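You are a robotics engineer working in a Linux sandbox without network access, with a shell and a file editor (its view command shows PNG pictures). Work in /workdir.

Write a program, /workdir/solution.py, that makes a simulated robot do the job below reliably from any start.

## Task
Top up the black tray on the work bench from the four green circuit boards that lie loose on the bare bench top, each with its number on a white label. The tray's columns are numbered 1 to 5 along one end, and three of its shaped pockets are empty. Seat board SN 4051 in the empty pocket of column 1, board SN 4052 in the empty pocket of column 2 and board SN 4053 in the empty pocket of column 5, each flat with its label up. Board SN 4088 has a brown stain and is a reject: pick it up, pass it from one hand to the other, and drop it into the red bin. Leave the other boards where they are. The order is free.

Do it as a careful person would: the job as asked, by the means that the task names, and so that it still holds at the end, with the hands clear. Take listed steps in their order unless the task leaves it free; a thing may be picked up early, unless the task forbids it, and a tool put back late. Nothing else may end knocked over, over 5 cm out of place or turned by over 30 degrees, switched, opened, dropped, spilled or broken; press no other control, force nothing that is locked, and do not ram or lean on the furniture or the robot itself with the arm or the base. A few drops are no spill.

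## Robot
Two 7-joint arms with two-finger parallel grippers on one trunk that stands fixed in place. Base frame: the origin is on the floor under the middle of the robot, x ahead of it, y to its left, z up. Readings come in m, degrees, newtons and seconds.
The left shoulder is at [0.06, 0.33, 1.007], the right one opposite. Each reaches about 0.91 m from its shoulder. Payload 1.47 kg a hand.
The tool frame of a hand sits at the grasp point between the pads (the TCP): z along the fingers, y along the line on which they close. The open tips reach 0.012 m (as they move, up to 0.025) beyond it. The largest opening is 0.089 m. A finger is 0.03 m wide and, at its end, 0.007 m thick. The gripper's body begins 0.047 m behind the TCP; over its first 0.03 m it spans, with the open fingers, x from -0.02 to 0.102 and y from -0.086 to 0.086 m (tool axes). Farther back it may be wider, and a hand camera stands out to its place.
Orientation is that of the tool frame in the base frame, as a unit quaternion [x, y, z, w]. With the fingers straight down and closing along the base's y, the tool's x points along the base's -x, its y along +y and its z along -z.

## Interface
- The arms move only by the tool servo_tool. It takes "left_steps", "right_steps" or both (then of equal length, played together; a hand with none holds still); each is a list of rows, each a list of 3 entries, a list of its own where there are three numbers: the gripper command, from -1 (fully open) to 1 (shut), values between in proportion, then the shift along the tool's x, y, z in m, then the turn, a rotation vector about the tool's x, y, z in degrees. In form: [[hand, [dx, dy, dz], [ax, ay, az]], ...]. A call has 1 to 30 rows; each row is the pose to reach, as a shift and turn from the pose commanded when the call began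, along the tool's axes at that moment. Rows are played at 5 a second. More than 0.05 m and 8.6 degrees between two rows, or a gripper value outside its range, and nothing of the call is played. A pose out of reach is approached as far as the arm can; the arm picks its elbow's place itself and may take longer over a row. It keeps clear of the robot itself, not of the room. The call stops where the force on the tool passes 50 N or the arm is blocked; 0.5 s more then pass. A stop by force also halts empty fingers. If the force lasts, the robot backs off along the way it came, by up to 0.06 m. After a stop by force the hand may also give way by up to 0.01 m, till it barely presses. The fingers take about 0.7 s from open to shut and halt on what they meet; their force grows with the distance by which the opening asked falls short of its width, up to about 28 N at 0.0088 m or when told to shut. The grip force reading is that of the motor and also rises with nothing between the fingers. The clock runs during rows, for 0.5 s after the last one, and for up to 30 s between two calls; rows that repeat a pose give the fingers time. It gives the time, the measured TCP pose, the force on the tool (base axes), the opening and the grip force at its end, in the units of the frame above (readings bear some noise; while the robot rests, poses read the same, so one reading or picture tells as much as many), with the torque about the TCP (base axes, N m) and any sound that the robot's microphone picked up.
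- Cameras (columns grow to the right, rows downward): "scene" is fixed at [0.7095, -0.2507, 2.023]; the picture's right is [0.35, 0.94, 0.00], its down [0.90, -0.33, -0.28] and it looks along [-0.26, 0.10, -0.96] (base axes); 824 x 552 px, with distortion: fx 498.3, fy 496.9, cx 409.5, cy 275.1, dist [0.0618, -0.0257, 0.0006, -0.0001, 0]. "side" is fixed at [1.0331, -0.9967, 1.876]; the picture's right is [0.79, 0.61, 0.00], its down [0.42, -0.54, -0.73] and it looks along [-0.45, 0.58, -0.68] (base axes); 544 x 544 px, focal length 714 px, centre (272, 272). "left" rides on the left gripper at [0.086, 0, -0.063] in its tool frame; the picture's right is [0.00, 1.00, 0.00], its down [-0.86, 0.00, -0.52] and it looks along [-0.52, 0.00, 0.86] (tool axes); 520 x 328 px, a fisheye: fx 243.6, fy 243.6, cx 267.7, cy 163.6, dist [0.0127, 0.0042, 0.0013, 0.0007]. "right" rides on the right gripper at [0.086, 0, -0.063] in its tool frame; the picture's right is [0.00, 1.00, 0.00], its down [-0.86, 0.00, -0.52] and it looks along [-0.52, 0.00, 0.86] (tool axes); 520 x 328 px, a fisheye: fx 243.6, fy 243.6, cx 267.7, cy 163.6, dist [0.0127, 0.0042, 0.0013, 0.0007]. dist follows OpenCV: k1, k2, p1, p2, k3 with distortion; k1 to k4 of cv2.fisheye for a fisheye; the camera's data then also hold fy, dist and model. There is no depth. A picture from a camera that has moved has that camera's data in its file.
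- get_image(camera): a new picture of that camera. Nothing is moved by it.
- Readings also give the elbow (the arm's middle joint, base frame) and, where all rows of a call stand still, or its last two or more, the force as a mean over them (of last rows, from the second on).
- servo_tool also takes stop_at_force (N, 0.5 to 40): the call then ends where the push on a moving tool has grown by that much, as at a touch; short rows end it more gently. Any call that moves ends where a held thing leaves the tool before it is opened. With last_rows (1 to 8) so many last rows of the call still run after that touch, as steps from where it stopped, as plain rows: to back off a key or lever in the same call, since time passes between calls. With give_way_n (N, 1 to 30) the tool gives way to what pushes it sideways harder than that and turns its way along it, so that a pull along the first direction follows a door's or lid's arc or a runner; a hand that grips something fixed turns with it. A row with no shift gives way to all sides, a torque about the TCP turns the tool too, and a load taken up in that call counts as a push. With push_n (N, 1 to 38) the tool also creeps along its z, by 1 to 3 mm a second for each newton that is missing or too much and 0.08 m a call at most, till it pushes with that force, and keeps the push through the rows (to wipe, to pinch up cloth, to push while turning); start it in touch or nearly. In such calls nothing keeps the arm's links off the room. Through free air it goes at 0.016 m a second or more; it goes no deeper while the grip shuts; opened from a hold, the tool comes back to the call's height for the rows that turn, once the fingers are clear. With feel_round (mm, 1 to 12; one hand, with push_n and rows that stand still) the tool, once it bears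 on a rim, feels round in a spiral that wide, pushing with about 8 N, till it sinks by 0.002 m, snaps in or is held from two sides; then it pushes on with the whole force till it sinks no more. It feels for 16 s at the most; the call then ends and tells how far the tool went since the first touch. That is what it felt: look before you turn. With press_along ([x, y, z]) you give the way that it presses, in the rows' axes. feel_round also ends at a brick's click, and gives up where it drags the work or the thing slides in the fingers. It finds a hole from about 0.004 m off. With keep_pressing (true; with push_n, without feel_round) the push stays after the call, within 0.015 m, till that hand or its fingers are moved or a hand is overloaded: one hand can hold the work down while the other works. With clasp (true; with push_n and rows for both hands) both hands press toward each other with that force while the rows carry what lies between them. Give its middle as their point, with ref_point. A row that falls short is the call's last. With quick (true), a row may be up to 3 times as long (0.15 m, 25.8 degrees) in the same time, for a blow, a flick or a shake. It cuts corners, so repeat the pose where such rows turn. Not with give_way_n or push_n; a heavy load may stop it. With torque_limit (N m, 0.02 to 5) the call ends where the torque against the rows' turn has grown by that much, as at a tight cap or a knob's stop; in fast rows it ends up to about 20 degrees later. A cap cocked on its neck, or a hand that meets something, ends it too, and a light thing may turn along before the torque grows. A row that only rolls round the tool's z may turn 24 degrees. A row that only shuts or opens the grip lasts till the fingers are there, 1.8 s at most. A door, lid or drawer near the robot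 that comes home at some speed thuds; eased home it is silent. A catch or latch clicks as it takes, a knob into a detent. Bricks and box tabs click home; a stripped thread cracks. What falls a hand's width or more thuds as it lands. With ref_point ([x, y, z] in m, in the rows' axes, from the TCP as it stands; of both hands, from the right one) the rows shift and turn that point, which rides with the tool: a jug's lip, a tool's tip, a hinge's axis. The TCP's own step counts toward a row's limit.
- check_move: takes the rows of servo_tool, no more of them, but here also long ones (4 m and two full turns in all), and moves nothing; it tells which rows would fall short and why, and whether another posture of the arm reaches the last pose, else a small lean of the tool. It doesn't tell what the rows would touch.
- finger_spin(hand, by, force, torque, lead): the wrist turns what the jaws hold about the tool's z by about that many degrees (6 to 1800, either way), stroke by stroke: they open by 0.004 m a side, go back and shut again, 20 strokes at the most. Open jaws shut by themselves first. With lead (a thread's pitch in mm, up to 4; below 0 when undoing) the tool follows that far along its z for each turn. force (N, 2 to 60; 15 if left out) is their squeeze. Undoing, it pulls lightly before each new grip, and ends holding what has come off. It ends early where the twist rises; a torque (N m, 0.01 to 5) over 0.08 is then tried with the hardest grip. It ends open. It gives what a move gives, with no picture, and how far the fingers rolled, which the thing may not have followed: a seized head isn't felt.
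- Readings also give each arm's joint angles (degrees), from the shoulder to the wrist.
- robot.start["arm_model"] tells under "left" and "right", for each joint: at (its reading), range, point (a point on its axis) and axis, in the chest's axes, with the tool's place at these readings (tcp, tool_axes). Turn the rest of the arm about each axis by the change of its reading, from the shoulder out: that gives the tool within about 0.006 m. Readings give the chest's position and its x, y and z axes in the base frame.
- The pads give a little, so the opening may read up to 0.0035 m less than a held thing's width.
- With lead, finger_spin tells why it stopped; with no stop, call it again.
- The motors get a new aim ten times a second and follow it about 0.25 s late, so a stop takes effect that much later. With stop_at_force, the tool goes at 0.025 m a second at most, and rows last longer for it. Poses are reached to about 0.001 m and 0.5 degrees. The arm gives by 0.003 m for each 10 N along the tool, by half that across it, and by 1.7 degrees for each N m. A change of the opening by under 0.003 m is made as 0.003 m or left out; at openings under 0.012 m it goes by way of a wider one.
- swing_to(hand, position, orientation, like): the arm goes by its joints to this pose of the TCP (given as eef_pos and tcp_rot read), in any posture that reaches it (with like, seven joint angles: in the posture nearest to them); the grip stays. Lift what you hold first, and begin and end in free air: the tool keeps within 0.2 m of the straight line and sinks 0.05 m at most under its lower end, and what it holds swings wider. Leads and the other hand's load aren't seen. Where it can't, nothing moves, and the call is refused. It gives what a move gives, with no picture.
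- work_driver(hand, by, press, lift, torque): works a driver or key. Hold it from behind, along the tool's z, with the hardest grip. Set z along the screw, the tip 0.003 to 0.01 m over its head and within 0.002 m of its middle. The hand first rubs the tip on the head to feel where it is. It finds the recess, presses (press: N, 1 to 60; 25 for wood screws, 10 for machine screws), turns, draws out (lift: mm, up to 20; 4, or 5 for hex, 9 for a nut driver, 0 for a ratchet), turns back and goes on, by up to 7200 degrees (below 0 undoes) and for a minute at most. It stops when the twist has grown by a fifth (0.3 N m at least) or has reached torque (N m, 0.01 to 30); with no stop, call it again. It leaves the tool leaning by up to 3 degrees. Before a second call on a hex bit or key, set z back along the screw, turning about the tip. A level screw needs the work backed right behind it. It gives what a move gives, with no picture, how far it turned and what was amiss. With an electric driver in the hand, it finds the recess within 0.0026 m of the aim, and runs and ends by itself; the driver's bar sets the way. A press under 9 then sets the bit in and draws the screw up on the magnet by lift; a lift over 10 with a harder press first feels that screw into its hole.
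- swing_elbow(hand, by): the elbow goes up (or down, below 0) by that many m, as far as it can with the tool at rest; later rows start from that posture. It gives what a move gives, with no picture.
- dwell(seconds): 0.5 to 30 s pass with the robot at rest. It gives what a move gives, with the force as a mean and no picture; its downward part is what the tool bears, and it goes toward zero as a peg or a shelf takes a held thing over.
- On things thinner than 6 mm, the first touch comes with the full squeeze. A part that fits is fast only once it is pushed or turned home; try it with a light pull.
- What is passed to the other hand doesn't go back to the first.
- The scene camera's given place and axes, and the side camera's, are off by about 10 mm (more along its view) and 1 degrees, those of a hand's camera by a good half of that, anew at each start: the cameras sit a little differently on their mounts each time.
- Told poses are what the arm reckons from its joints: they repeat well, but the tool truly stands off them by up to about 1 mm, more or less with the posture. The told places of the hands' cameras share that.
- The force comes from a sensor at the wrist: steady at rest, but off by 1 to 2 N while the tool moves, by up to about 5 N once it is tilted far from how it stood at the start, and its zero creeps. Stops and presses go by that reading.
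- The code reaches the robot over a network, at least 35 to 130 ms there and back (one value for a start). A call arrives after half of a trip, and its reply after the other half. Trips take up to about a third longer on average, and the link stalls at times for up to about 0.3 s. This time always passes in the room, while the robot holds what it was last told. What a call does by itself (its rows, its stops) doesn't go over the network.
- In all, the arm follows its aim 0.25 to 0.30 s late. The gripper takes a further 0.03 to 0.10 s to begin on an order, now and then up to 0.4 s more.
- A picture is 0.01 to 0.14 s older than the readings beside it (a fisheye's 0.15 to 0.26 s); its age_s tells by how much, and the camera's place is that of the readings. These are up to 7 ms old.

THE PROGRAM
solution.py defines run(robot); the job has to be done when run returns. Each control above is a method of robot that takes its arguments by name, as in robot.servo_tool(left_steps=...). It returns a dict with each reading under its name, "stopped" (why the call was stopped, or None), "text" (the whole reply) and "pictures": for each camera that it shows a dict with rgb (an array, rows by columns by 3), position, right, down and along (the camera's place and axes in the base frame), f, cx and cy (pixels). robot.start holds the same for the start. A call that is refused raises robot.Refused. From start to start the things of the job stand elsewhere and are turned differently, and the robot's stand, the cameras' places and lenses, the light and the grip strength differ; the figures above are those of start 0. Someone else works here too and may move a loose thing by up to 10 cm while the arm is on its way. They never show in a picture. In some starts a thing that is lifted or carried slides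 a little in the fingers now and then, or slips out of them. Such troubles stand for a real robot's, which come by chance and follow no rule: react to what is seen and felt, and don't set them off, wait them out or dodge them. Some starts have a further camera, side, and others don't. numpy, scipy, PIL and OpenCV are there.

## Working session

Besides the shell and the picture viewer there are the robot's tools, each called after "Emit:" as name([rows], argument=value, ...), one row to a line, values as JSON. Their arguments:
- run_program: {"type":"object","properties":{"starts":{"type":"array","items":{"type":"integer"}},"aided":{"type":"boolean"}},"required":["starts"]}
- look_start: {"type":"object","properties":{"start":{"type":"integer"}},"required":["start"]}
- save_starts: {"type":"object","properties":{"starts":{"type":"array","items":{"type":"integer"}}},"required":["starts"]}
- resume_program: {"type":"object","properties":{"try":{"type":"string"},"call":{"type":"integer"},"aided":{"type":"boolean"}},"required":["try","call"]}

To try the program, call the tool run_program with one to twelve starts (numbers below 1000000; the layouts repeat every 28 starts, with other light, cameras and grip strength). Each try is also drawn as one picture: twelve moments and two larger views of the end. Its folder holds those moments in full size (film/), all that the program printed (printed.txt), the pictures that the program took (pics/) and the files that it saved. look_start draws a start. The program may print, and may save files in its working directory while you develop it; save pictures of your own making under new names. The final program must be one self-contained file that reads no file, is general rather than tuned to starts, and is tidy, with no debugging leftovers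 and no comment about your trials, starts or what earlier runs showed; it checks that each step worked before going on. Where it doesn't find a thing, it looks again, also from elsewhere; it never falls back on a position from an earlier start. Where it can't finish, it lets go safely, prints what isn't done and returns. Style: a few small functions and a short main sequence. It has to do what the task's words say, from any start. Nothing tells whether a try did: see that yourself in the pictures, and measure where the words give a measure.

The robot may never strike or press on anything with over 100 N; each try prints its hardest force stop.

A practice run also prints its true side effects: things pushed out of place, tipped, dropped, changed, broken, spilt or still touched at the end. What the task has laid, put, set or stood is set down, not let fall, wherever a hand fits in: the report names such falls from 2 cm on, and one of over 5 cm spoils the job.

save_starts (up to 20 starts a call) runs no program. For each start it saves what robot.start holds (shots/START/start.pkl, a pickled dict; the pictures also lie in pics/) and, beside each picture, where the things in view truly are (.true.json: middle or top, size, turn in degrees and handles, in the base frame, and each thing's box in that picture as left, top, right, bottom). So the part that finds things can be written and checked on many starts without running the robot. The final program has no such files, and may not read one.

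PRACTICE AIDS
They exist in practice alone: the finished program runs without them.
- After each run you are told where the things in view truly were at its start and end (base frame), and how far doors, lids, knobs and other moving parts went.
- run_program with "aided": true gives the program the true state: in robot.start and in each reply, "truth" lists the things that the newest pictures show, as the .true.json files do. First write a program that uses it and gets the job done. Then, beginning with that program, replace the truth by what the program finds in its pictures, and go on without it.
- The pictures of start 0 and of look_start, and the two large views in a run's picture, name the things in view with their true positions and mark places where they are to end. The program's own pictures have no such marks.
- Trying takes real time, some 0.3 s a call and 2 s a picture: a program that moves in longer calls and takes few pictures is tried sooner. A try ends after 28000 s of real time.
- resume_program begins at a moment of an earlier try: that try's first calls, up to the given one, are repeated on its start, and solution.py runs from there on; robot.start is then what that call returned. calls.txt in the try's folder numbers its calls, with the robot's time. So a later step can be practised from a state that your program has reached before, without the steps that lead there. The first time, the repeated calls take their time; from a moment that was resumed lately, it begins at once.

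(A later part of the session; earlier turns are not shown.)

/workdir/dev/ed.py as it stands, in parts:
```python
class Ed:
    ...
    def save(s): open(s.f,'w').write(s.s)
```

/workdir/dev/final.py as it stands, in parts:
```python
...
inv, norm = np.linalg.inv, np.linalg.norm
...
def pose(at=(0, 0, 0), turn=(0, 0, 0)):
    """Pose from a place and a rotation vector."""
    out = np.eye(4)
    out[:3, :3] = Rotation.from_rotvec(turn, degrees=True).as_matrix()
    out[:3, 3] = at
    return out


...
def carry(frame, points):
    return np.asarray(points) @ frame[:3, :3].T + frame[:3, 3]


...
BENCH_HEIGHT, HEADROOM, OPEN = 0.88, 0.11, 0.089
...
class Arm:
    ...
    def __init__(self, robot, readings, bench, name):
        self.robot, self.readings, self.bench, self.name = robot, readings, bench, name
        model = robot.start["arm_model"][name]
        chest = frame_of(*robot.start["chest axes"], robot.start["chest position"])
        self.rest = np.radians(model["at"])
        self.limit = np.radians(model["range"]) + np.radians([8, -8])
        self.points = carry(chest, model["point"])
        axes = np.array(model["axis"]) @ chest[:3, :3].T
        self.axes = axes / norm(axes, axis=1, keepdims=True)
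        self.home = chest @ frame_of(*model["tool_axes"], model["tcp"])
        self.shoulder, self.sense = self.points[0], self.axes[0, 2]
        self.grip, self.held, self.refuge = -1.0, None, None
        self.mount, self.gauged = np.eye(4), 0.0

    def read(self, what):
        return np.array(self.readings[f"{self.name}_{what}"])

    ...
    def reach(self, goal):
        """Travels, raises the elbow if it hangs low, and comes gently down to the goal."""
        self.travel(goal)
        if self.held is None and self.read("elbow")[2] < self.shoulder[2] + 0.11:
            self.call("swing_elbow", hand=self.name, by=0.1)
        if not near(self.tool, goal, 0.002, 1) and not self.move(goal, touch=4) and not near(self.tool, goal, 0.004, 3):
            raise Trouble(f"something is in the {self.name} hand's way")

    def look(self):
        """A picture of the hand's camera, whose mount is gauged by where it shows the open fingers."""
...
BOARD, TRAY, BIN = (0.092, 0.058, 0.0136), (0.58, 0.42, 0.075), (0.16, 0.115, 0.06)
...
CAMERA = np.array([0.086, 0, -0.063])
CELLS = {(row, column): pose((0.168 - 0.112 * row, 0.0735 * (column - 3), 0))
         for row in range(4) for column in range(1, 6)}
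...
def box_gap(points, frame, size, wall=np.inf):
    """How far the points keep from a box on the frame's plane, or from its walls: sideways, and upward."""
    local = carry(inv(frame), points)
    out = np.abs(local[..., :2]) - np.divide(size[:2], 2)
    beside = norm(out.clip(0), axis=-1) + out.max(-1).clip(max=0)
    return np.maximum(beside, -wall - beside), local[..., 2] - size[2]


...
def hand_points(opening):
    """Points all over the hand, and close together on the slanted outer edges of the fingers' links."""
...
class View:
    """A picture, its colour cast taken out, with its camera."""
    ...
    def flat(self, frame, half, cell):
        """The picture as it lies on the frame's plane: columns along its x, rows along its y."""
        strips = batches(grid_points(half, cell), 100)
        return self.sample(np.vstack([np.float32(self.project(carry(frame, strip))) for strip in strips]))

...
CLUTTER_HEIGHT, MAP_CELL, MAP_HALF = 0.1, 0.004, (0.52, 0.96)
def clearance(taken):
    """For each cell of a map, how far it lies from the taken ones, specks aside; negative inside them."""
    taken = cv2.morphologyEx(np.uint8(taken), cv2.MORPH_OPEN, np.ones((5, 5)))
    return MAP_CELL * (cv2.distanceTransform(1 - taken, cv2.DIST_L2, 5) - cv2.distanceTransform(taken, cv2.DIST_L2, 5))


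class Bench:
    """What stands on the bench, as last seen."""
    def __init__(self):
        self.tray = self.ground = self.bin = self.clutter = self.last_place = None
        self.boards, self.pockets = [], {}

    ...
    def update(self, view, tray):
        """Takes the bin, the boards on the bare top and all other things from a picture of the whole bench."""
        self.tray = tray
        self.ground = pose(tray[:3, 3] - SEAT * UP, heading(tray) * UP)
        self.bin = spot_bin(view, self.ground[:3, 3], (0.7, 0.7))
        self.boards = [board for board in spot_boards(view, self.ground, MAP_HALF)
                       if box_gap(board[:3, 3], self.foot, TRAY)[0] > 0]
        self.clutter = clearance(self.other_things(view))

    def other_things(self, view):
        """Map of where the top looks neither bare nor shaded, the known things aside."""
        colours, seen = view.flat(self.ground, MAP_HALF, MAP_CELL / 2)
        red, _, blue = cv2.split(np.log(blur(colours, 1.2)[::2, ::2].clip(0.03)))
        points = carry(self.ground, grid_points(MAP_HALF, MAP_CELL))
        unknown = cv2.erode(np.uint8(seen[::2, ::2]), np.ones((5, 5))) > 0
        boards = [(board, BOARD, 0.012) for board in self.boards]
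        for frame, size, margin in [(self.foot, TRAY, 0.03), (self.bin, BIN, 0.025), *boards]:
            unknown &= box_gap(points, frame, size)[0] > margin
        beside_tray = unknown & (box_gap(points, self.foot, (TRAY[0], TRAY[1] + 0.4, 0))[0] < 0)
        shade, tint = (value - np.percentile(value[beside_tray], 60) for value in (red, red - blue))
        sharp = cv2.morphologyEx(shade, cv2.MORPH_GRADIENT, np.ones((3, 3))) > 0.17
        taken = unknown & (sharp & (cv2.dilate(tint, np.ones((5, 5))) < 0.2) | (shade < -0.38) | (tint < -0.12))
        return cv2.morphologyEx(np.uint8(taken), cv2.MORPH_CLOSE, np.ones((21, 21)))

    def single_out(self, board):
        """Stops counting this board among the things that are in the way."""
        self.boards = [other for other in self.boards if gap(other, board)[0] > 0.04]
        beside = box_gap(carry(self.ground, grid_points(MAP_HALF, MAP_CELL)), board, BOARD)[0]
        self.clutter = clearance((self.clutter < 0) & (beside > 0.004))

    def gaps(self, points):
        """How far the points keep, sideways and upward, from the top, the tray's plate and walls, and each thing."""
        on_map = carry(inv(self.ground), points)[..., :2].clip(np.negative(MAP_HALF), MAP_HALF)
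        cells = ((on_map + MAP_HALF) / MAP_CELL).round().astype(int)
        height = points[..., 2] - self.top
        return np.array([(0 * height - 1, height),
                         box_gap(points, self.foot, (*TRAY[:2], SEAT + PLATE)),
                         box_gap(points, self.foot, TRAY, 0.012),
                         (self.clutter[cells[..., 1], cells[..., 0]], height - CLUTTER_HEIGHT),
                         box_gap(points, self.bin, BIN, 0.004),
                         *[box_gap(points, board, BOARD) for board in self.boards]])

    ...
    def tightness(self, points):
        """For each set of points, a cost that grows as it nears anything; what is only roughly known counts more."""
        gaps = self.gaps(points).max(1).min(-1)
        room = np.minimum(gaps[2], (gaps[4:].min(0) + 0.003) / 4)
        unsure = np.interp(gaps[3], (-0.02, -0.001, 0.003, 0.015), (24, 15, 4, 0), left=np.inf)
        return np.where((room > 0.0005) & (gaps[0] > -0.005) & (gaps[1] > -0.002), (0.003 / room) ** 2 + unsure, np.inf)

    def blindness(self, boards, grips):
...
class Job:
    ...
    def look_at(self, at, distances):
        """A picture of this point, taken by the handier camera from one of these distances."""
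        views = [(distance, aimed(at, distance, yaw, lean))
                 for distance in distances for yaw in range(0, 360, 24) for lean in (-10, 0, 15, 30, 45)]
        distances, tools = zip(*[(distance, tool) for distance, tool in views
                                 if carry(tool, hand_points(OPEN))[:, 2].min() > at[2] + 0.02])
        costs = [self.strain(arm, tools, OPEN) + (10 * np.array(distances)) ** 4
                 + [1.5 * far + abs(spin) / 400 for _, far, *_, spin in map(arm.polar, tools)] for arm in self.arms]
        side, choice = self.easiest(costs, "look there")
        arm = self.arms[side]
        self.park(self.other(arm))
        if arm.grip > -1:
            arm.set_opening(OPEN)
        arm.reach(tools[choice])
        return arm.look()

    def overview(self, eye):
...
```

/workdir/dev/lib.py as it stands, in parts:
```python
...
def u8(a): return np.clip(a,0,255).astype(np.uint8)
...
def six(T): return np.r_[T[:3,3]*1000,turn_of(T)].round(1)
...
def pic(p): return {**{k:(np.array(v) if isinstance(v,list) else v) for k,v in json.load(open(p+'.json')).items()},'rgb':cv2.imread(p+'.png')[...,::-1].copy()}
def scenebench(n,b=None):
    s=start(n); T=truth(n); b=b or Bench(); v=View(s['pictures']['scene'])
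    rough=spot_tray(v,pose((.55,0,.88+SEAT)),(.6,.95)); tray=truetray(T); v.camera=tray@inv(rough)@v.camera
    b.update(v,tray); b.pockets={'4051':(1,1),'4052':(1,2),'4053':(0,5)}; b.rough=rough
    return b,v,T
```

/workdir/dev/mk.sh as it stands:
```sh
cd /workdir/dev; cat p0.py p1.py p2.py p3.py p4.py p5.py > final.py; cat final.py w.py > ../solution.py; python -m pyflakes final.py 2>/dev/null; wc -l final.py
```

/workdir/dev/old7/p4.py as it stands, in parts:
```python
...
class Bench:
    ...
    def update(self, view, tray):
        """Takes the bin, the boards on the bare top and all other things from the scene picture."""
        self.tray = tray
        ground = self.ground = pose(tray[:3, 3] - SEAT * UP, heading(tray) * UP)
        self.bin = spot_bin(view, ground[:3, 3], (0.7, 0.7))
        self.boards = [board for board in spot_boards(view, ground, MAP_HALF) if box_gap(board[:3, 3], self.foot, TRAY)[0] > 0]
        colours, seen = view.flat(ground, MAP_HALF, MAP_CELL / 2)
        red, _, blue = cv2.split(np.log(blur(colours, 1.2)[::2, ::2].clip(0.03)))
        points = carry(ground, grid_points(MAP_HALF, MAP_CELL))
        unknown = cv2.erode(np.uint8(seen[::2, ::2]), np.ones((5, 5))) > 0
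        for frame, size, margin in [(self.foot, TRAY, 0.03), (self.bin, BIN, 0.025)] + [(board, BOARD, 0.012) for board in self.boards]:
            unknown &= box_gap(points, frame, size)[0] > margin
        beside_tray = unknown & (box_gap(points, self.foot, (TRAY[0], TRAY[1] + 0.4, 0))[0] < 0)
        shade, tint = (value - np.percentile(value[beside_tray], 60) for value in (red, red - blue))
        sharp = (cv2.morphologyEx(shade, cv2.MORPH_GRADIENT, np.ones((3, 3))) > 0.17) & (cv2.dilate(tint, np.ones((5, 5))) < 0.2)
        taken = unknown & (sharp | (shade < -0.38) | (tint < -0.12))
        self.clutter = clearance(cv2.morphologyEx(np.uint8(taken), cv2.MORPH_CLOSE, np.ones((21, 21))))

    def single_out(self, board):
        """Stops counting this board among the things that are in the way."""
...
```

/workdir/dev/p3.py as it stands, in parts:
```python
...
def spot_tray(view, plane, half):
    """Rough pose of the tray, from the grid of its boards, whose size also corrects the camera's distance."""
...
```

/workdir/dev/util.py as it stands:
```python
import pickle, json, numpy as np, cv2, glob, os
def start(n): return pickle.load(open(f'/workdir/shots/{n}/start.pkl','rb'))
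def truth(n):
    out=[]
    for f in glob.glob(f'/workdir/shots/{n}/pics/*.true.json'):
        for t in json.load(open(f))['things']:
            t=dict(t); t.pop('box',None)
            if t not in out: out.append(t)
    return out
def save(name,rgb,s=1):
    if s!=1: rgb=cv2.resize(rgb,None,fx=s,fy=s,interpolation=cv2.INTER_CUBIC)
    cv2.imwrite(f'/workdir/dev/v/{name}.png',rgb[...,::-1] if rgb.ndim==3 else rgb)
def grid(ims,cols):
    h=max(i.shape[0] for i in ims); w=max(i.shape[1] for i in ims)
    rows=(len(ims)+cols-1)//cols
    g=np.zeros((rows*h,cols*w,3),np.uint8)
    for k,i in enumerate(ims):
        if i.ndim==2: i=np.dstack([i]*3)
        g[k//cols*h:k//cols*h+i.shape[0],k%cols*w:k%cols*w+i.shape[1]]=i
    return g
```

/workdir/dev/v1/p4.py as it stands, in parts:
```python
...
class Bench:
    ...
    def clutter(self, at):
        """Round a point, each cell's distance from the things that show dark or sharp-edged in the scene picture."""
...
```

View /workdir/runs/041_start411/film.png

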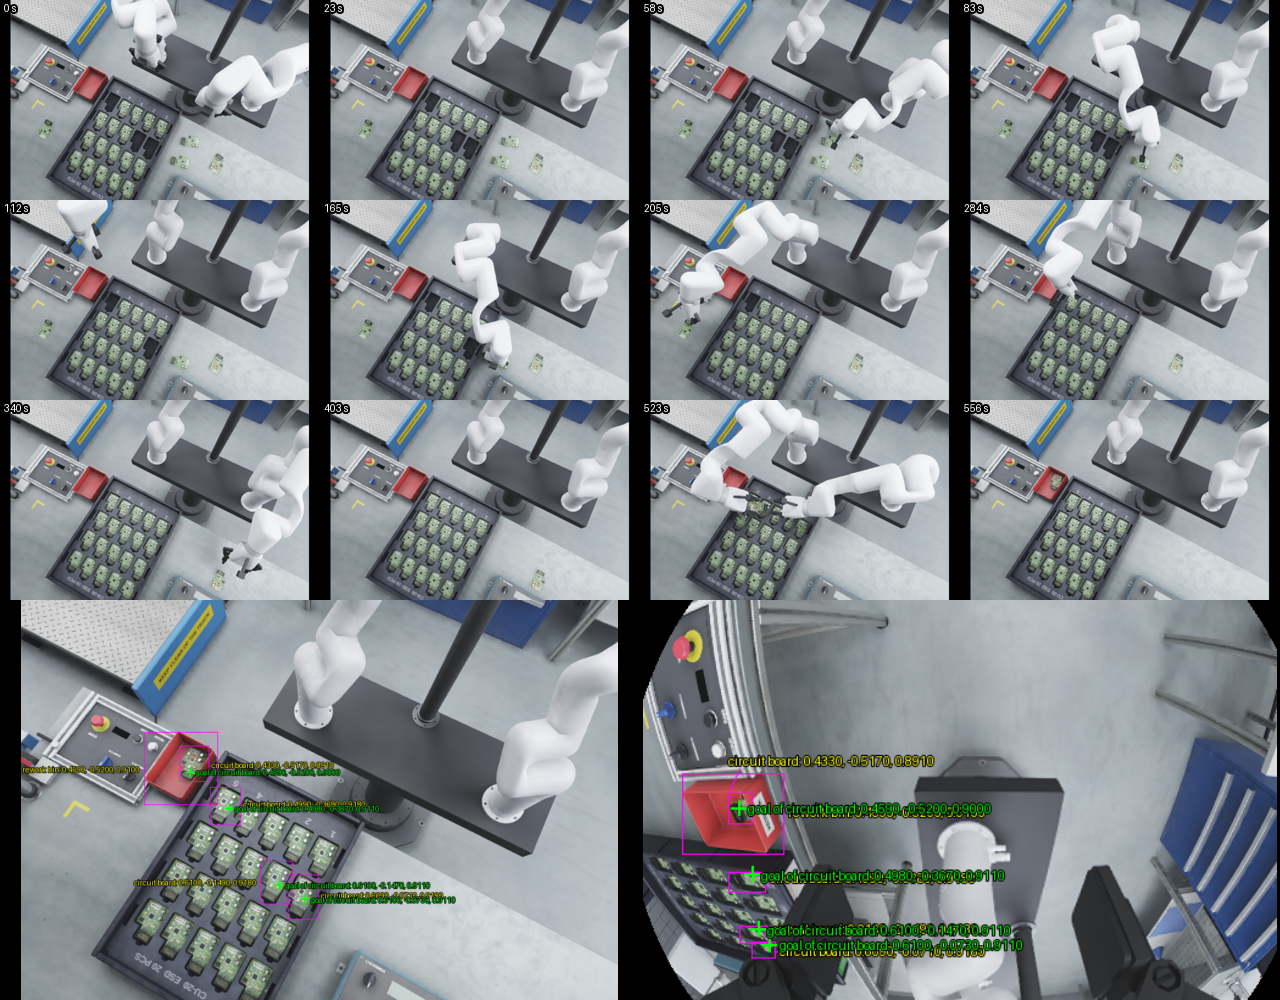

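```bash
cd /workdir/runs/041_start411; ls pics | grep png | tr '\n' ' '; echo; awk '{printf "%s:%s:%s ", $1,$2,substr($4,1,2) substr($0,index($0,$4)+length($4))}' calls.txt | head -c 6000; echo; cd ..; grep -c slipped 04[012]_start*/printed.txt | grep -v ':0'; grep -c "not where" 04[012]_start*/printed.txt | grep -v ':0'; cat 04[012]_start*/printed.txt | sort | uniq -c
```

```text
000_left.png 000_right.png 000_scene.png 000_side.png 007_left.png 016_right.png 017_scene.png 021_right.png 031_left.png 040_left.png 055_right.png 060_right.png 065_right.png 067_right.png 078_right.png 091_left.png 099_left.png 113_right.png 118_right.png 125_right.png 127_right.png 138_right.png 144_right.png 150_right.png 157_right.png 162_right.png 168_right.png 170_right.png 173_right.png 185_right.png 190_scene.png 194_right.png 197_right.png 202_right.png 210_left.png 215_left.png 220_scene.png 223_right.png 230_left.png 241_scene.png 244_right.png 251_left.png 263_scene.png 268_right.png 276_left.png 286_scene.png 291_right.png 299_left.png 304_left.png 310_left.png 315_left.png 324_left.png 336_right.png 339_right.png 351_right.png 
1:0.1:ch 2:5.5:se 3:5.5:ch 4:10.7:se 5:10.8:ge 6:10.9:ch 7:11.9:se 8:12.0:ch 9:17.4:se 10:17.4:ch 11:22.6:se 12:22.6:ge 13:22.8:ge 14:25.1:ch 15:30.5:se 16:30.6:ge 17:33.5:ch 18:38.9:se 19:39.0:ch 20:42.4:se 21:42.4:ch 22:45.6:se 23:46.6:se 24:46.6:ge 25:48.7:ch 26:49.7:se 27:49.8:ch 28:51.5:se 29:54.8:se 30:58.0:se 31:58.0:ge 32:60.1:se 33:60.1:ch 34:63.5:se 35:63.6:ch 36:66.8:se 37:66.9:ch 38:70.7:se 39:70.7:ch 40:74.5:se 41:75.9:se 42:80.7:se 43:80.8:ge 44:82.8:se 45:84.2:se 46:85.4:se 47:85.4:ge 48:87.1:se 49:87.2:ch 50:91.0:se 51:91.1:ge 52:93.0:se 53:93.0:ge 54:95.2:se 55:96.6:se 56:97.8:se 57:99.8:se 58:101.1:se 59:101.1:ch 60:104.1:se 61:106.7:se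 62:106.8:ge 63:108.4:se 64:108.4:ch 65:111.8:se 66:111.9:ch 67:115.1:se 68:115.2:ch 69:118.6:se 70:118.6:ch 71:121.8:se 72:124.2:se 73:124.2:ge 74:127.7:se 75:127.7:ch 76:130.5:se 77:133.7:se 78:136.7:se 79:136.7:ge 80:138.8:se 81:138.8:ch 82:142.2:se 83:142.3:ch 84:145.5:se 85:145.6:ch 86:151.0:se 87:151.0:ch 88:156.4:se 89:157.8:se 90:162.6:se 91:162.7:ge 92:164.7:se 93:166.1:se 94:167.3:se 95:167.3:ge 96:168.5:se 97:168.6:ch 98:174.0:se 99:174.0:ch 100:179.4:se 101:179.4:ge 102:181.4:se 103:181.4:ge 104:183.5:se 105:184.7:se 106:185.9:se 107:187.9:se 108:189.2:se 109:189.2:ch 110:194.0:se 111:197.6:se 112:197.6:ge 113:199.4:se 114:199.5:ch 115:203.7:se 116:204.9:se 117:204.9:ge 118:207.5:se 119:207.5:ch 120:209.1:se 121:212.3:se 122:215.5:se 123:215.5:ge 124:217.6:se 125:217.7:ch 126:219.2:se 127:220.6:se 128:225.5:se 129:225.6:ge 130:227.8:se 131:229.0:se 132:230.2:se 133:230.2:ge 134:231.5:se 135:231.6:ch 136:235.7:se 137:235.7:ch 138:239.5:se 139:239.5:ge 140:241.5:se 141:241.6:ge 142:242.7:se 143:242.7:ge 144:244.8:se 145:246.0:se 146:247.2:se 147:249.3:se 148:250.6:se 149:250.6:ch 150:254.0:se 151:254.0:ch 152:257.4:se 153:260.0:se 154:260.1:ge 155:261.4:se 156:261.4:ch 157:266.2:se 158:268.0:sw 159:268.1:ge 160:270.3:ch 161:275.7:se 162:276.7:se 163:276.7:ge 164:279.7:ch 165:281.9:se 166:281.9:ge 167:284.4:ch 168:286.2:se 169:290.2:se 170:290.2:ge 171:292.0:se 172:292.1:ch 173:296.6:se 174:296.7:ch 175:301.9:se 176:302.9:se 177:303.0:ge 178:304.4:ch 179:306.2:se 180:309.4:se 181:312.6:se 182:312.6:ge 183:314.4:se 184:314.4:ch 185:319.6:se 186:319.8:ge 187:321.9:ch 188:327.1:se 189:327.1:ge 190:329.9:ch 191:335.1:se 192:335.2:ch 193:340.1:se 194:341.5:se 195:341.6:ge 196:344.4:se 197:344.4:ch 198:348.8:se 199:352.3:se 200:353.6:se 201:353.7:ch 202:357.7:se 203:357.7:ch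 204:361.5:se 205:361.7:ge 206:363.9:ch 207:369.2:se 208:369.3:ge 209:372.1:ch 210:377.4:se 211:377.5:ch 212:382.7:se 213:383.7:se 214:383.8:ge 215:385.1:ch 216:388.5:se 217:391.7:se 218:392.9:se 219:394.1:se 220:394.2:ch 221:398.2:se 222:398.3:ch 223:402.1:se 224:403.4:sw 225:403.5:ge 226:405.6:ch 227:408.8:se 228:408.8:ch 229:411.8:se 230:411.9:ge 231:414.9:ch 232:418.1:se 233:418.2:ch 234:421.1:se 235:421.2:ch 236:426.6:se 237:426.6:ge 238:428.0:ch 239:432.5:se 240:436.1:se 241:437.3:se 242:437.3:ch 243:441.3:se 244:441.4:ch 245:445.2:se 246:446.4:sw 247:446.6:ge 248:448.7:ch 249:452.3:se 250:452.3:ch 251:455.7:se 252:455.8:ge 253:458.5:ch 254:462.1:se 255:462.1:ch 256:465.6:se 257:465.6:ch 258:471.0:se 259:471.1:ge 260:472.5:ch 261:474.3:se 262:477.5:se 263:480.7:se 264:480.8:ge 265:484.1:se 266:484.1:ch 267:486.1:se 268:487.5:se 269:492.4:se 270:492.4:ge 271:494.6:se 272:496.0:se 273:497.2:se 274:497.2:ge 275:498.6:se 276:498.6:ch 277:503.9:se 278:504.8:se 279:505.0:ch 280:509.1:se 281:509.2:ch 282:513.4:se 283:513.4:ge 284:514.9:se 285:517.5:se 286:518.9:se 287:520.1:se 288:521.5:se 289:522.5:se 290:522.6:ch 291:527.0:se 292:527.0:ch 293:531.2:se 294:531.2:ge 295:531.5:ch 296:536.5:se 297:536.5:ge 298:536.8:ch 299:538.1:se 300:539.5:se 301:540.7:se 302:542.0:se 303:542.0:ch 304:546.4:se 305:547.9:se 306:548.0:ch 307:551.8:se 308:551.8:ge 309:552.1:ch 310:555.9:se 
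040_start401/printed.txt:1
040_start404/printed.txt:1
040_start405/printed.txt:2
040_start407/printed.txt:1
041_start413/printed.txt:1
041_start414/printed.txt:1
040_start401/printed.txt:1
040_start404/printed.txt:1
040_start405/printed.txt:1
040_start406/printed.txt:1
040_start408/printed.txt:1
041_start411/printed.txt:1
041_start414/printed.txt:1
042_start419/printed.txt:1
042_start422/printed.txt:1
042_start423/printed.txt:1
042_start425/printed.txt:1
      1 Setback: board SN 4053 does not lie flat in its pocket
      3 Setback: something is in the left hand's way
     11 Setback: the board is not where it was expected
      6 Setback: the board slipped out of the left hand
      1 Setback: the board slipped out of the right hand
```

```bash
cd /workdir/dev; python - <<'EOF'
from lib import *
R='/workdir/runs/041_start411/pics/'
ims=[]
for n in ('185_right','202_right','215_left','230_left','276_left','304_left'):
    p=pic(R+n); im=p['rgb']; cv2.putText(im,n,(5,20),0,.6,(255,255,0),2); ims.append(im); print(n,p['position'],p['along'])
save('g',grid(ims,3))
EOF
cat w.py
```

```text
185_right [ 0.5385 -0.3831  1.0437] [-0.4741  0.2019 -0.857 ]
202_right [ 0.5113 -0.3852  1.0137] [-0.4721  0.2097 -0.8563]
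215_left [0.5653 0.2493 0.9804] [-0.4714  0.2097 -0.8567]
230_left [0.5429 0.2992 1.1082] [-0.0164 -0.0065 -0.9999]
276_left [0.6785 0.2976 1.0857] [-0.6617  0.0017 -0.7498]
304_left [0.6333 0.318  0.9806] [-0.4667 -0.2131 -0.8584]


# ---- development only
import pickle, sys, time as _time
LOG, EV, JOB = [], [], []
BLIND, RESUME_TODO = False, ['4053']
def _six(T): return np.r_[T[:3, 3] * 1000, turn_of(T)].round(1)
def _who():
    f, names = sys._getframe(2), []
    while f and len(names) < 12: names.append(f.f_code.co_name); f = f.f_back
    return [n for n in names if not n.startswith('_') and n not in ('look', 'call', 'move', '<genexpr>', 'inner', 'run')]
def ev(*a):
    EV.append(f"{JOB[0].arms[0].readings['time_s']:6.1f} " + ' '.join(map(str, a))); open('events.txt', 'w').write('\n'.join(EV) + '\n')
class _Robot:
    n = 0
    def __init__(s, r): s.r = r
    def __getattr__(s, k): return getattr(s.r, k)
    def get_image(s, camera):
        s.last = s.r.get_image(camera=camera)
        if camera == 'scene':
            if BLIND: s.last['pictures']['scene']['rgb'] = np.random.randint(90, 100, s.last['pictures']['scene']['rgb'].shape).astype(np.uint8)
            LOG.append(('scene', 'scene', s.last['pictures']['scene'], {}, s.last.get('truth'))); ev('look', len(LOG) - 1, 'scene')
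        return s.last
def _wrap(owner, name, after=None, before=None):
    old = getattr(owner, name) if owner else globals()[name]
    def inner(*a, **k):
        if before: before(*a, **k)
        out = old(*a, **k)
        if after: after(out, *a, **k)
        return out
    if owner: setattr(owner, name, inner)
    else: globals()[name] = inner
def _look(v, self):
    who = _who()
    LOG.append((who[0], self.name, v.lens, {'mount': self.mount, 'held': self.held, 'tray': JOB[0].bench.tray, 'who': who, **{k: x for k, x in self.readings.items() if k not in ('pictures', 'truth', 'text', 'arm_model')}}, self.robot.last.get('truth')))
    ev('look', len(LOG) - 1, self.name, who[:3], 'gauged', round(self.gauged, 2))
_call = Arm.call
def _c(self, method, **kw):
    z = self.read('elbow')[2]
    try: s = _call(self, method, **kw)
    finally:
        r = self.readings
        if r['stopped'] or 'heard' in r['text'] or 'sound' in r['text']: ev('STOP', self.name, _who()[:3], str(r['stopped'])[:70], self.read('contact_force'), self.read('eef_pos'), [l for l in r['text'].split('\n') if 'sound' in l or 'heard' in l])
    if method == 'swing_elbow': ev('ELBOW', self.name, z, self.read('elbow')[2], self.read('joint angles'), r['text'][:80].replace('\n', ' '))
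    if _who()[0] == 'set_opening' and self.grip == 1: ev('opening', self.name, self.read('opening'), self.read('contact_force'))
    return s
Arm.call = _c
def _lean(g): return f"{round(heading(g))}/{round(np.degrees(np.arcsin(g[2, 0])))}"
def _init(o, s, r):
    JOB.append(s)
    if r.start['time_s'] > 5: s.bench.pockets = {'4051': (1, 1), '4052': (1, 2), '4053': (0, 5)}; s.todo = set(RESUME_TODO)
_wrap(Job, '__init__', _init)
_wrap(Arm, 'look', _look)
_wrap(Arm, 'swing', before=lambda s, g: (ev('SWING', s.name, _who()[:4], s.polar(s.tool).round(2), s.polar(g).round(2), s.read('joint angles')), print('SWING')))
_wrap(Arm, 'swing_to', lambda o, s, g, l: ev('posture', s.name, o, s.read('joint angles').round()), lambda s, g, l: ev('posture from', s.read('joint angles').round()))
_wrap(Arm, 'arc', before=lambda s, g, v, l: l and ev('LEAN', s.name, l, s.polar(s.tool).round(2)))
_wrap(Job, 'pick', before=lambda s, p: ev('PICK', p.arm.name, _six(p.board), _lean(p.grip), round(p.cost, 1), 'goal', _six(inv(s.bench.tray) @ p.goal)))
_wrap(Job, 'slide', before=lambda s, b, g, *a: ev('SLIDE', _six(b), _six(g)), after=lambda o, *a: ev('slid', o))
_wrap(Job, 'topple', before=lambda s, b: ev('TOPPLE', _six(b)))
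_wrap(Job, 'align', lambda o, *a: ev('align', _six(o[0])))
_wrap(Job, 'identify', lambda o, *a: ev('IDENT', o[1], _six(o[0])))
_wrap(Job, 'done', lambda o, s, n: (ev('DONE', n), print('done', n, round(s.arms[0].readings['time_s']))))
_wrap(Job, 'survey', lambda o, s: ev('survey tray', _six(s.bench.tray), 'bin', _six(s.bench.bin), 'boards', [list(_six(b)[[0, 1, 5]].astype(int).tolist()) for b in s.bench.boards]))
_wrap(Job, 'hand_over', lambda o, *a: ev('PASSED'))
_wrap(Bench, 'loose_board', lambda o, s, v, at, c: ev('loose', (at * 1000).round(), None if o is None else _six(o)))
_wrap(None, 'read_label', lambda m, *a: ev('read', (m - m.min()).round(2)))
_wrap(Trouble, '__init__', lambda o, s, m: ev('TROUBLE', m, _who()[:4]))
LAST = []
_wrap(None, 'fit_board', lambda o, v, *a: LAST.append((v, o)))
def _v(o, s, a, n):
    m = read_label(*LAST[-1]); ev('SEATED', n, _six(inv(s.bench.pocket(n)) @ LAST[-1][1]))
    if NUMBERS[m.argmin()] != n: print('WRONG NUMBER?', n, m)
_wrap(Job, 'seat', _v)
_hold = Arm.check_hold
def _h(self):
    old = self.held; v = _hold(self); ev('hold change', _six(inv(old) @ self.held), 'share', round(match_board(v, self.tool @ self.held)[1], 2)); return v
Arm.check_hold = _h
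_step = Job.step
def _s(self):
    if self.arms[0].readings['time_s'] > 1500: self.todo and print('TIME', self.todo); self.todo = set(); return
    _step(self)
Job.step = _s
_run = run
def run(robot):
    np.set_printoptions(suppress=True, linewidth=200)
    try: _run(_Robot(robot))
    finally: pickle.dump(LOG, open('log.pkl', 'wb'))
FORCE_SWING = False
if FORCE_SWING:
    def _cm(s, **k):
        out = s.r.check_move(**k)
        return {**out, 'text': 'no'} if 'convey' in _who()[:3] else out
    def _sw(s, **k):
        if len(JOB[0].todo) % 2: raise s.r.Refused('forced')
        return s.r.swing_to(**k)
    _Robot.check_move, _Robot.swing_to = _cm, _sw
```

View /workdir/dev/v/g.png

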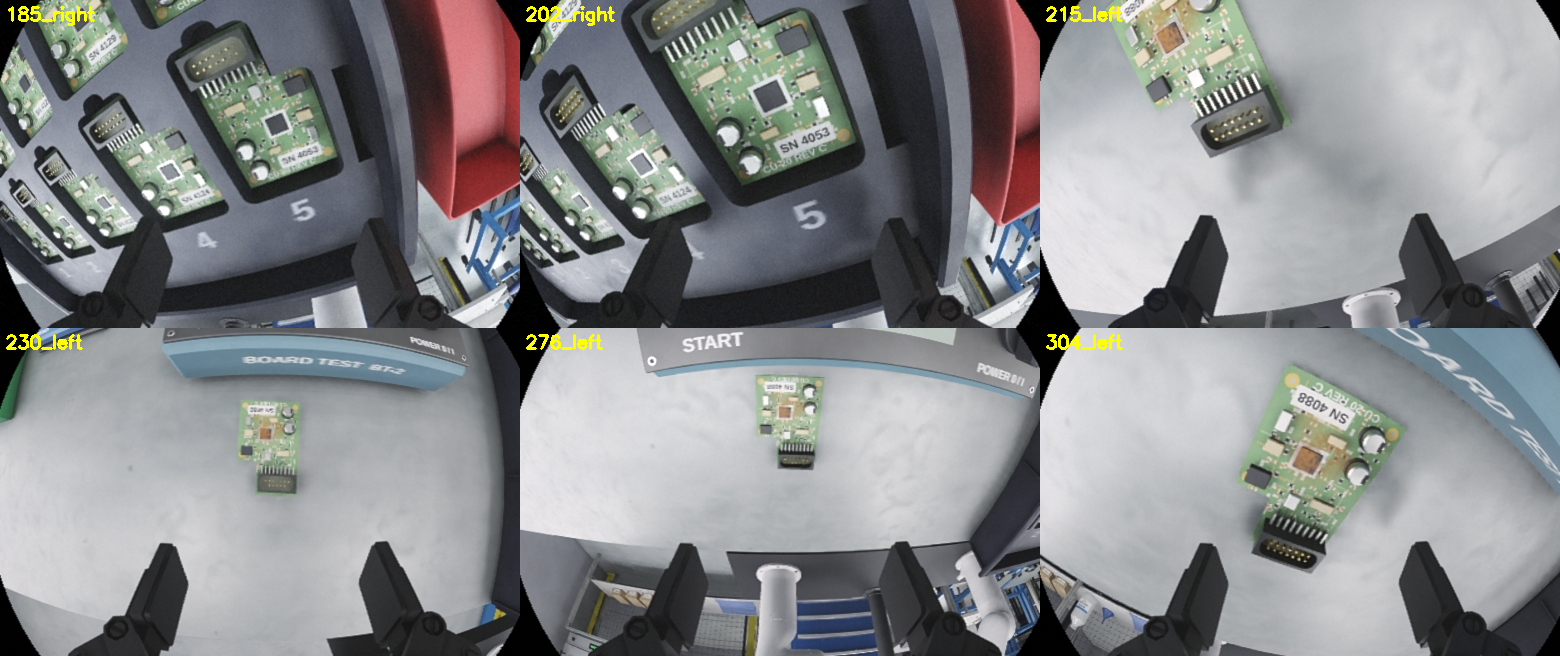

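```bash
cd /workdir/dev; cat > t_411.py <<'EOF'
from lib import *
R='/workdir/runs/041_start411/pics/'
def scene(n):
    b=Bench(); sv=View(pic(R+n)); rough=spot_tray(sv,pose((.55,0,.911)),(.6,.95))
    tray=pose((.61,-.073,.911),(0,0,-180))@inv(CELLS[1,1]); sv.camera=tray@inv(rough)@sv.camera; b.update(sv,tray); return b,sv
def show(b,sv):
    col,seen=sv.flat(b.ground,MAP_HALF,MAP_CELL); im=u8(col*200)
    for lev,c in ((0,(255,0,0)),(-.02,(255,255,0))):
        cs,_=cv2.findContours(np.uint8(b.clutter<lev),cv2.RETR_LIST,cv2.CHAIN_APPROX_NONE); cv2.drawContours(im,cs,-1,c,1)
    return im
if __name__=='__main__':
    ims=[]
    for n in ('017_scene','220_scene','241_scene','263_scene','286_scene'):
        b,sv=scene(n); im=show(b,sv)
        for p in ((.697,.16,0),(.66,.16,0),(.66,.35,0)):
            c=((carry(inv(b.ground),p)[:2]+MAP_HALF)/MAP_CELL).round().astype(int); cv2.circle(im,tuple(c.tolist()),2,(0,0,255),-1)
        ims.append(cv2.resize(im[:260],None,fx=2,fy=2))
    save('g',grid(ims,3))
EOF
python t_411.py
```

```text
(no output)
```

View /workdir/dev/v/g.png

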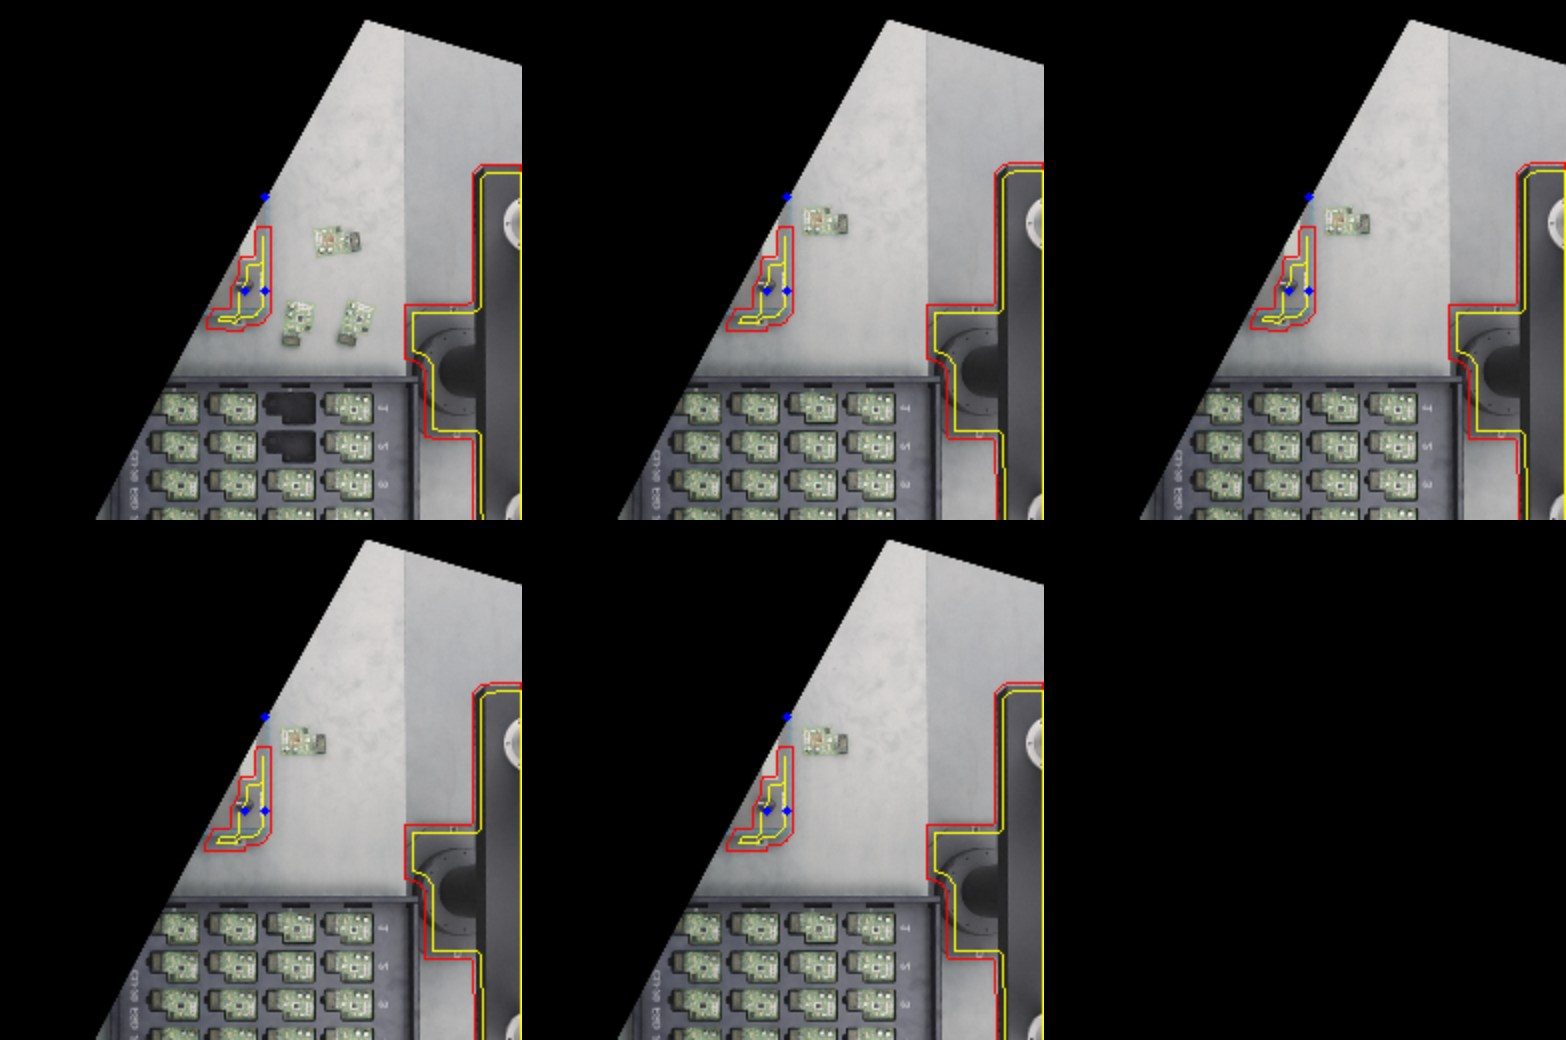

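```bash
cd /workdir/dev; python - <<'EOF'
p=open('p4.py').read()
def rep(a,b):
    global p
    assert p.count(a)==1,a
    p=p.replace(a,b)
rep("self.tray = self.ground = self.bin = self.clutter = self.last_place = None","self.tray = self.ground = self.bin = self.clutter = self.unseen = self.last_place = None")
rep('''        self.clutter = clearance(self.other_things(view))

    def other_things(self, view):
        """Map of where the top looks neither bare nor shaded, the known things aside."""
''','''        self.map_rest(view)

    def map_rest(self, view):
        """Maps where the top looks neither bare nor shaded, and where it is out of view, the known things aside."""
''')
rep('''        unknown = cv2.erode(np.uint8(seen[::2, ::2]), np.ones((5, 5))) > 0
        boards = [(board, BOARD, 0.012) for board in self.boards]
        for frame, size, margin in [(self.foot, TRAY, 0.03), (self.bin, BIN, 0.025), *boards]:
            unknown &= box_gap(points, frame, size)[0] > margin
''','''        known = [(self.foot, TRAY, 0.03), (self.bin, BIN, 0.025), *[(board, BOARD, 0.012) for board in self.boards]]
        rest = np.all([box_gap(points, frame, size)[0] > margin for frame, size, margin in known], 0)
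        unknown = rest & (cv2.erode(np.uint8(seen[::2, ::2]), np.ones((5, 5))) > 0)
''')
rep('''        return cv2.morphologyEx(np.uint8(taken), cv2.MORPH_CLOSE, np.ones((21, 21)))
''','''        self.clutter = clearance(cv2.morphologyEx(np.uint8(taken), cv2.MORPH_CLOSE, np.ones((21, 21))))
        self.unseen = rest & (clearance(~seen[::2, ::2]) < 0.025)
''')
rep('''    def gaps(self, points):
        """How far the points keep, sideways and upward, from the top, the tray's plate and walls, and each thing."""
        on_map = carry(inv(self.ground), points)[..., :2].clip(np.negative(MAP_HALF), MAP_HALF)
        cells = ((on_map + MAP_HALF) / MAP_CELL).round().astype(int)
''','''    def map_cells(self, points):
        on_map = carry(inv(self.ground), points)[..., :2].clip(np.negative(MAP_HALF), MAP_HALF)
        cells = ((on_map + MAP_HALF) / MAP_CELL).round().astype(int)
        return cells[..., 1], cells[..., 0]

    def gaps(self, points):
        """How far the points keep, sideways and upward, from the top, the tray's plate and walls, and each thing."""
''')
rep("self.clutter[cells[..., 1], cells[..., 0]]","self.clutter[self.map_cells(points)]")
rep('''(24, 15, 4, 0), left=np.inf)
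''','''(24, 15, 4, 0), left=np.inf)
        unsure += 4 * (self.unseen[self.map_cells(points)] & (points[..., 2] < self.top + CLUTTER_HEIGHT)).any(-1)
''')
open('p4.py','w').write(p)
p=open('p5.py').read()
rep('''        arm.reach(tools[choice])
        return arm.look()
''','''        self.tried_poses.append(tools[choice])
        arm.reach(tools[choice])
        self.tried_poses.pop()
        return arm.look()
''')
open('p5.py','w').write(p)
EOF
grep -n "other_things" p?.py w.py lib.py; sh mk.sh; cp old10/final.py ../solution.py; awk 'length>120' final.py; cat t_plan.py | head -30; ls ../shots | wc -l
cat > t_411b.py <<'EOF'
from t_411 import *
ns={}; exec(open('old10/final.py').read(),ns)
class Rb: start=start(0)
b,sv=scene('220_scene'); B=b.boards[0]; b.single_out(B); print(six(B))
ob=ns['Bench'](); ob.__dict__.update(b.__dict__)
for J,bb in ((ns['Job'],ob),(Job,b)):
  for sb in (1,3,5):
    j=J(Rb()); j.bench=bb; j.park=lambda a:None; j.setbacks=sb
    for a in j.arms: a.bench=bb; a.reach=lambda g:print('camera',carry(g,CAMERA).round(3),'max x of low points',(lambda P:P[P[:,2]<.98][:,0].max().round(3))(carry(g,hand_points(OPEN)))); a.look=lambda:None
    j.look_at(carry(B,(.02,.004,0)),(0.105, 0.12, 0.135, 0.15, 0.18))
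EOF
python t_411b.py
```

```text
1314 final.py
from lib import *
import sys,time
class R: pass
class Stop(Exception): pass
def one(n):
    r=R(); r.start=start(n); job=Job(r); b,v,T=scenebench(n,job.bench)
    boards=sorted([x for x in trueboards(T) if x[2,3]<.89],key=lambda x:carry(inv(b.tray),x[:3,3])[1]); out=[]; t0=time.time()
    def pick(p): 
        g=inv(b.tray)@p.goal
        raise Stop(f"{p.arm.name[0]} {round(heading(p.grip)):4d}/{round(np.degrees(np.arcsin(p.grip[2,0]))):3d} {p.cost:4.1f}"+(f" at {six(g)[:2]} y{round(heading(p.goal))} p{round(np.degrees(np.arcsin(g[2,0])))}" if num=='4088' else ''))
    def hover(arm,board,grip,opening): raise Stop(f"SLIDE {arm.name[0]} {round(np.degrees(np.arcsin((board@grip)[2,0])))}")
    job.pick=pick; job.hover=hover
    for B,num in zip(boards,('4088','4051','4051','4053')):
        job.identify=lambda x:(x,num); b.boards=boards if num!='4088' else []
        try: job.handle(B)
        except (Stop,Trouble) as e: out.append(f'{num[2:]} {e}'.ljust(18))
    return f'{n:2d} '+' | '.join(out[::-1])+f' {time.time()-t0:.0f}s'
from multiprocessing import Pool
for line in Pool(4).map(one,list(map(int,sys.argv[1:])) or range(28)): print(line)
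28
[582. 299. 880.   0.   0.   0.]
camera [0.598 0.269 0.979] max x of low points 0.69
camera [0.585 0.273 0.979] max x of low points 0.705
camera [0.585 0.273 0.979] max x of low points 0.705
camera [0.61  0.303 1.   ] max x of low points 0.562
camera [0.61  0.303 1.   ] max x of low points 0.562
camera [0.61  0.303 1.   ] max x of low points 0.562
```

```bash
cd /workdir/dev; export OMP_NUM_THREADS=1 OPENBLAS_NUM_THREADS=1; python t_plan.py | sed 's/ [0-9]*s$//' > n.txt; mkdir -p /tmp/keep; cp p4.py p5.py /tmp/keep/; cp old10/p4.py old10/p5.py .; python t_plan.py | sed 's/ [0-9]*s$//' > o.txt; cp /tmp/keep/p4.py /tmp/keep/p5.py .; wc -l n.txt o.txt; diff o.txt n.txt; grep -c unseen p4.py
cat > t_411c.py <<'EOF'
from t_411 import *
ims=[]
for n in range(28):
    b,v,T=scenebench(n); im=show(b,v); im[b.unseen]=im[b.unseen]//2+(0,0,100); ims.append(cv2.resize(np.ascontiguousarray(im),None,fx=.6,fy=.6,interpolation=cv2.INTER_AREA))
save('g',grid(ims,10))
EOF
python t_411c.py
```

```text
  28 n.txt
  28 o.txt
  56 total
3
```

View /workdir/dev/v/g.png

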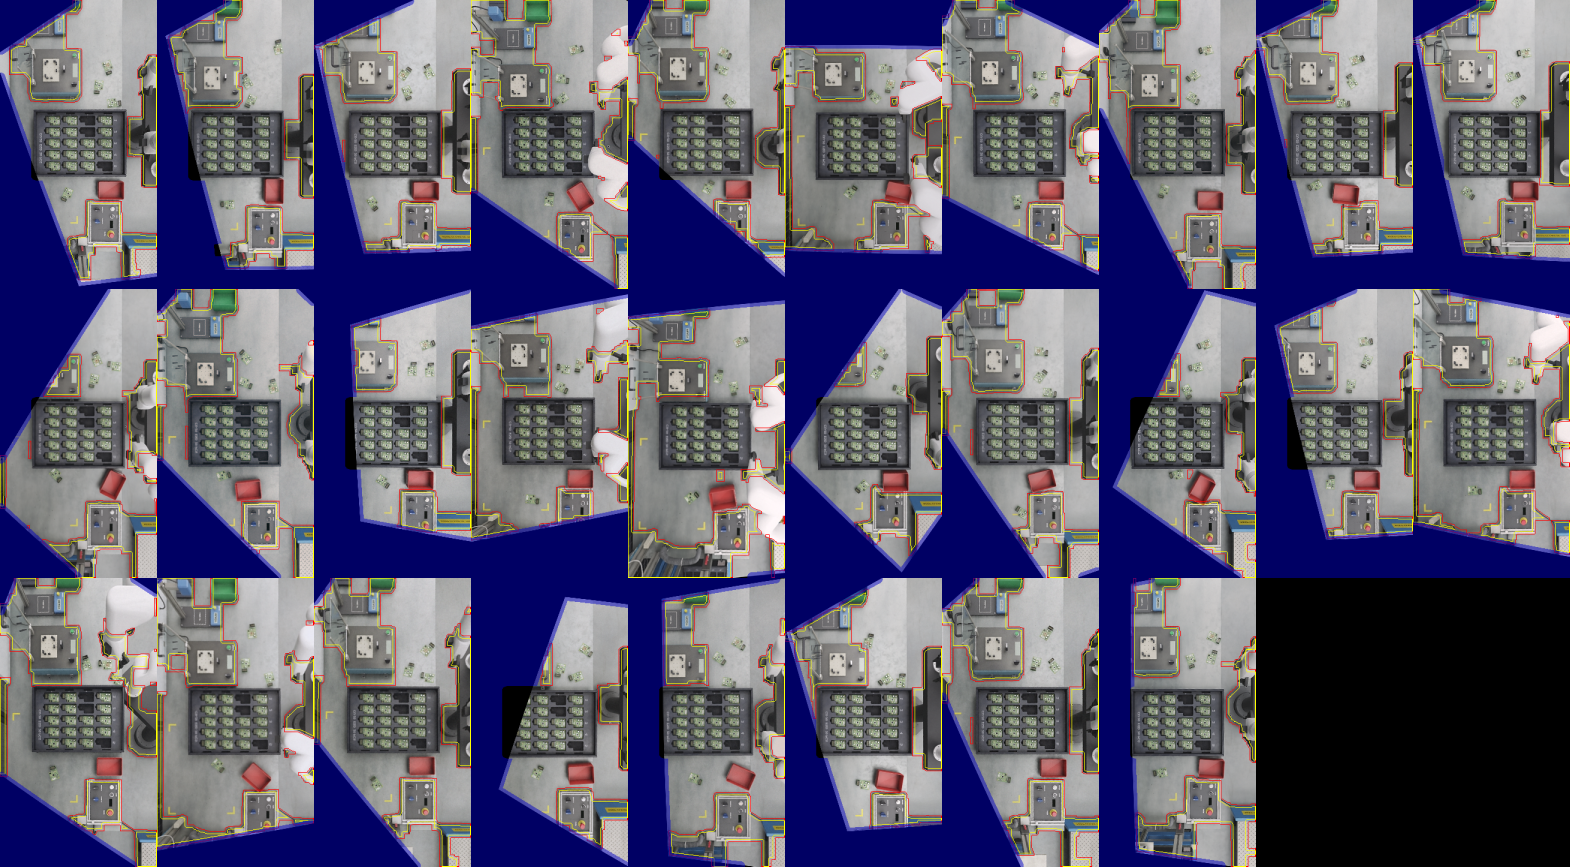

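```bash
cd /workdir; sh dev/mk.sh; cp dev/final.py solution.py; python -m pyflakes solution.py; python -c "import solution"; grep -nE "open\(|pickle|truth|start[0-9]|debug|TODO" solution.py; awk 'length>120' solution.py | wc -l
```

```text
1314 final.py
0
python3.13: No module named pyflakes
```

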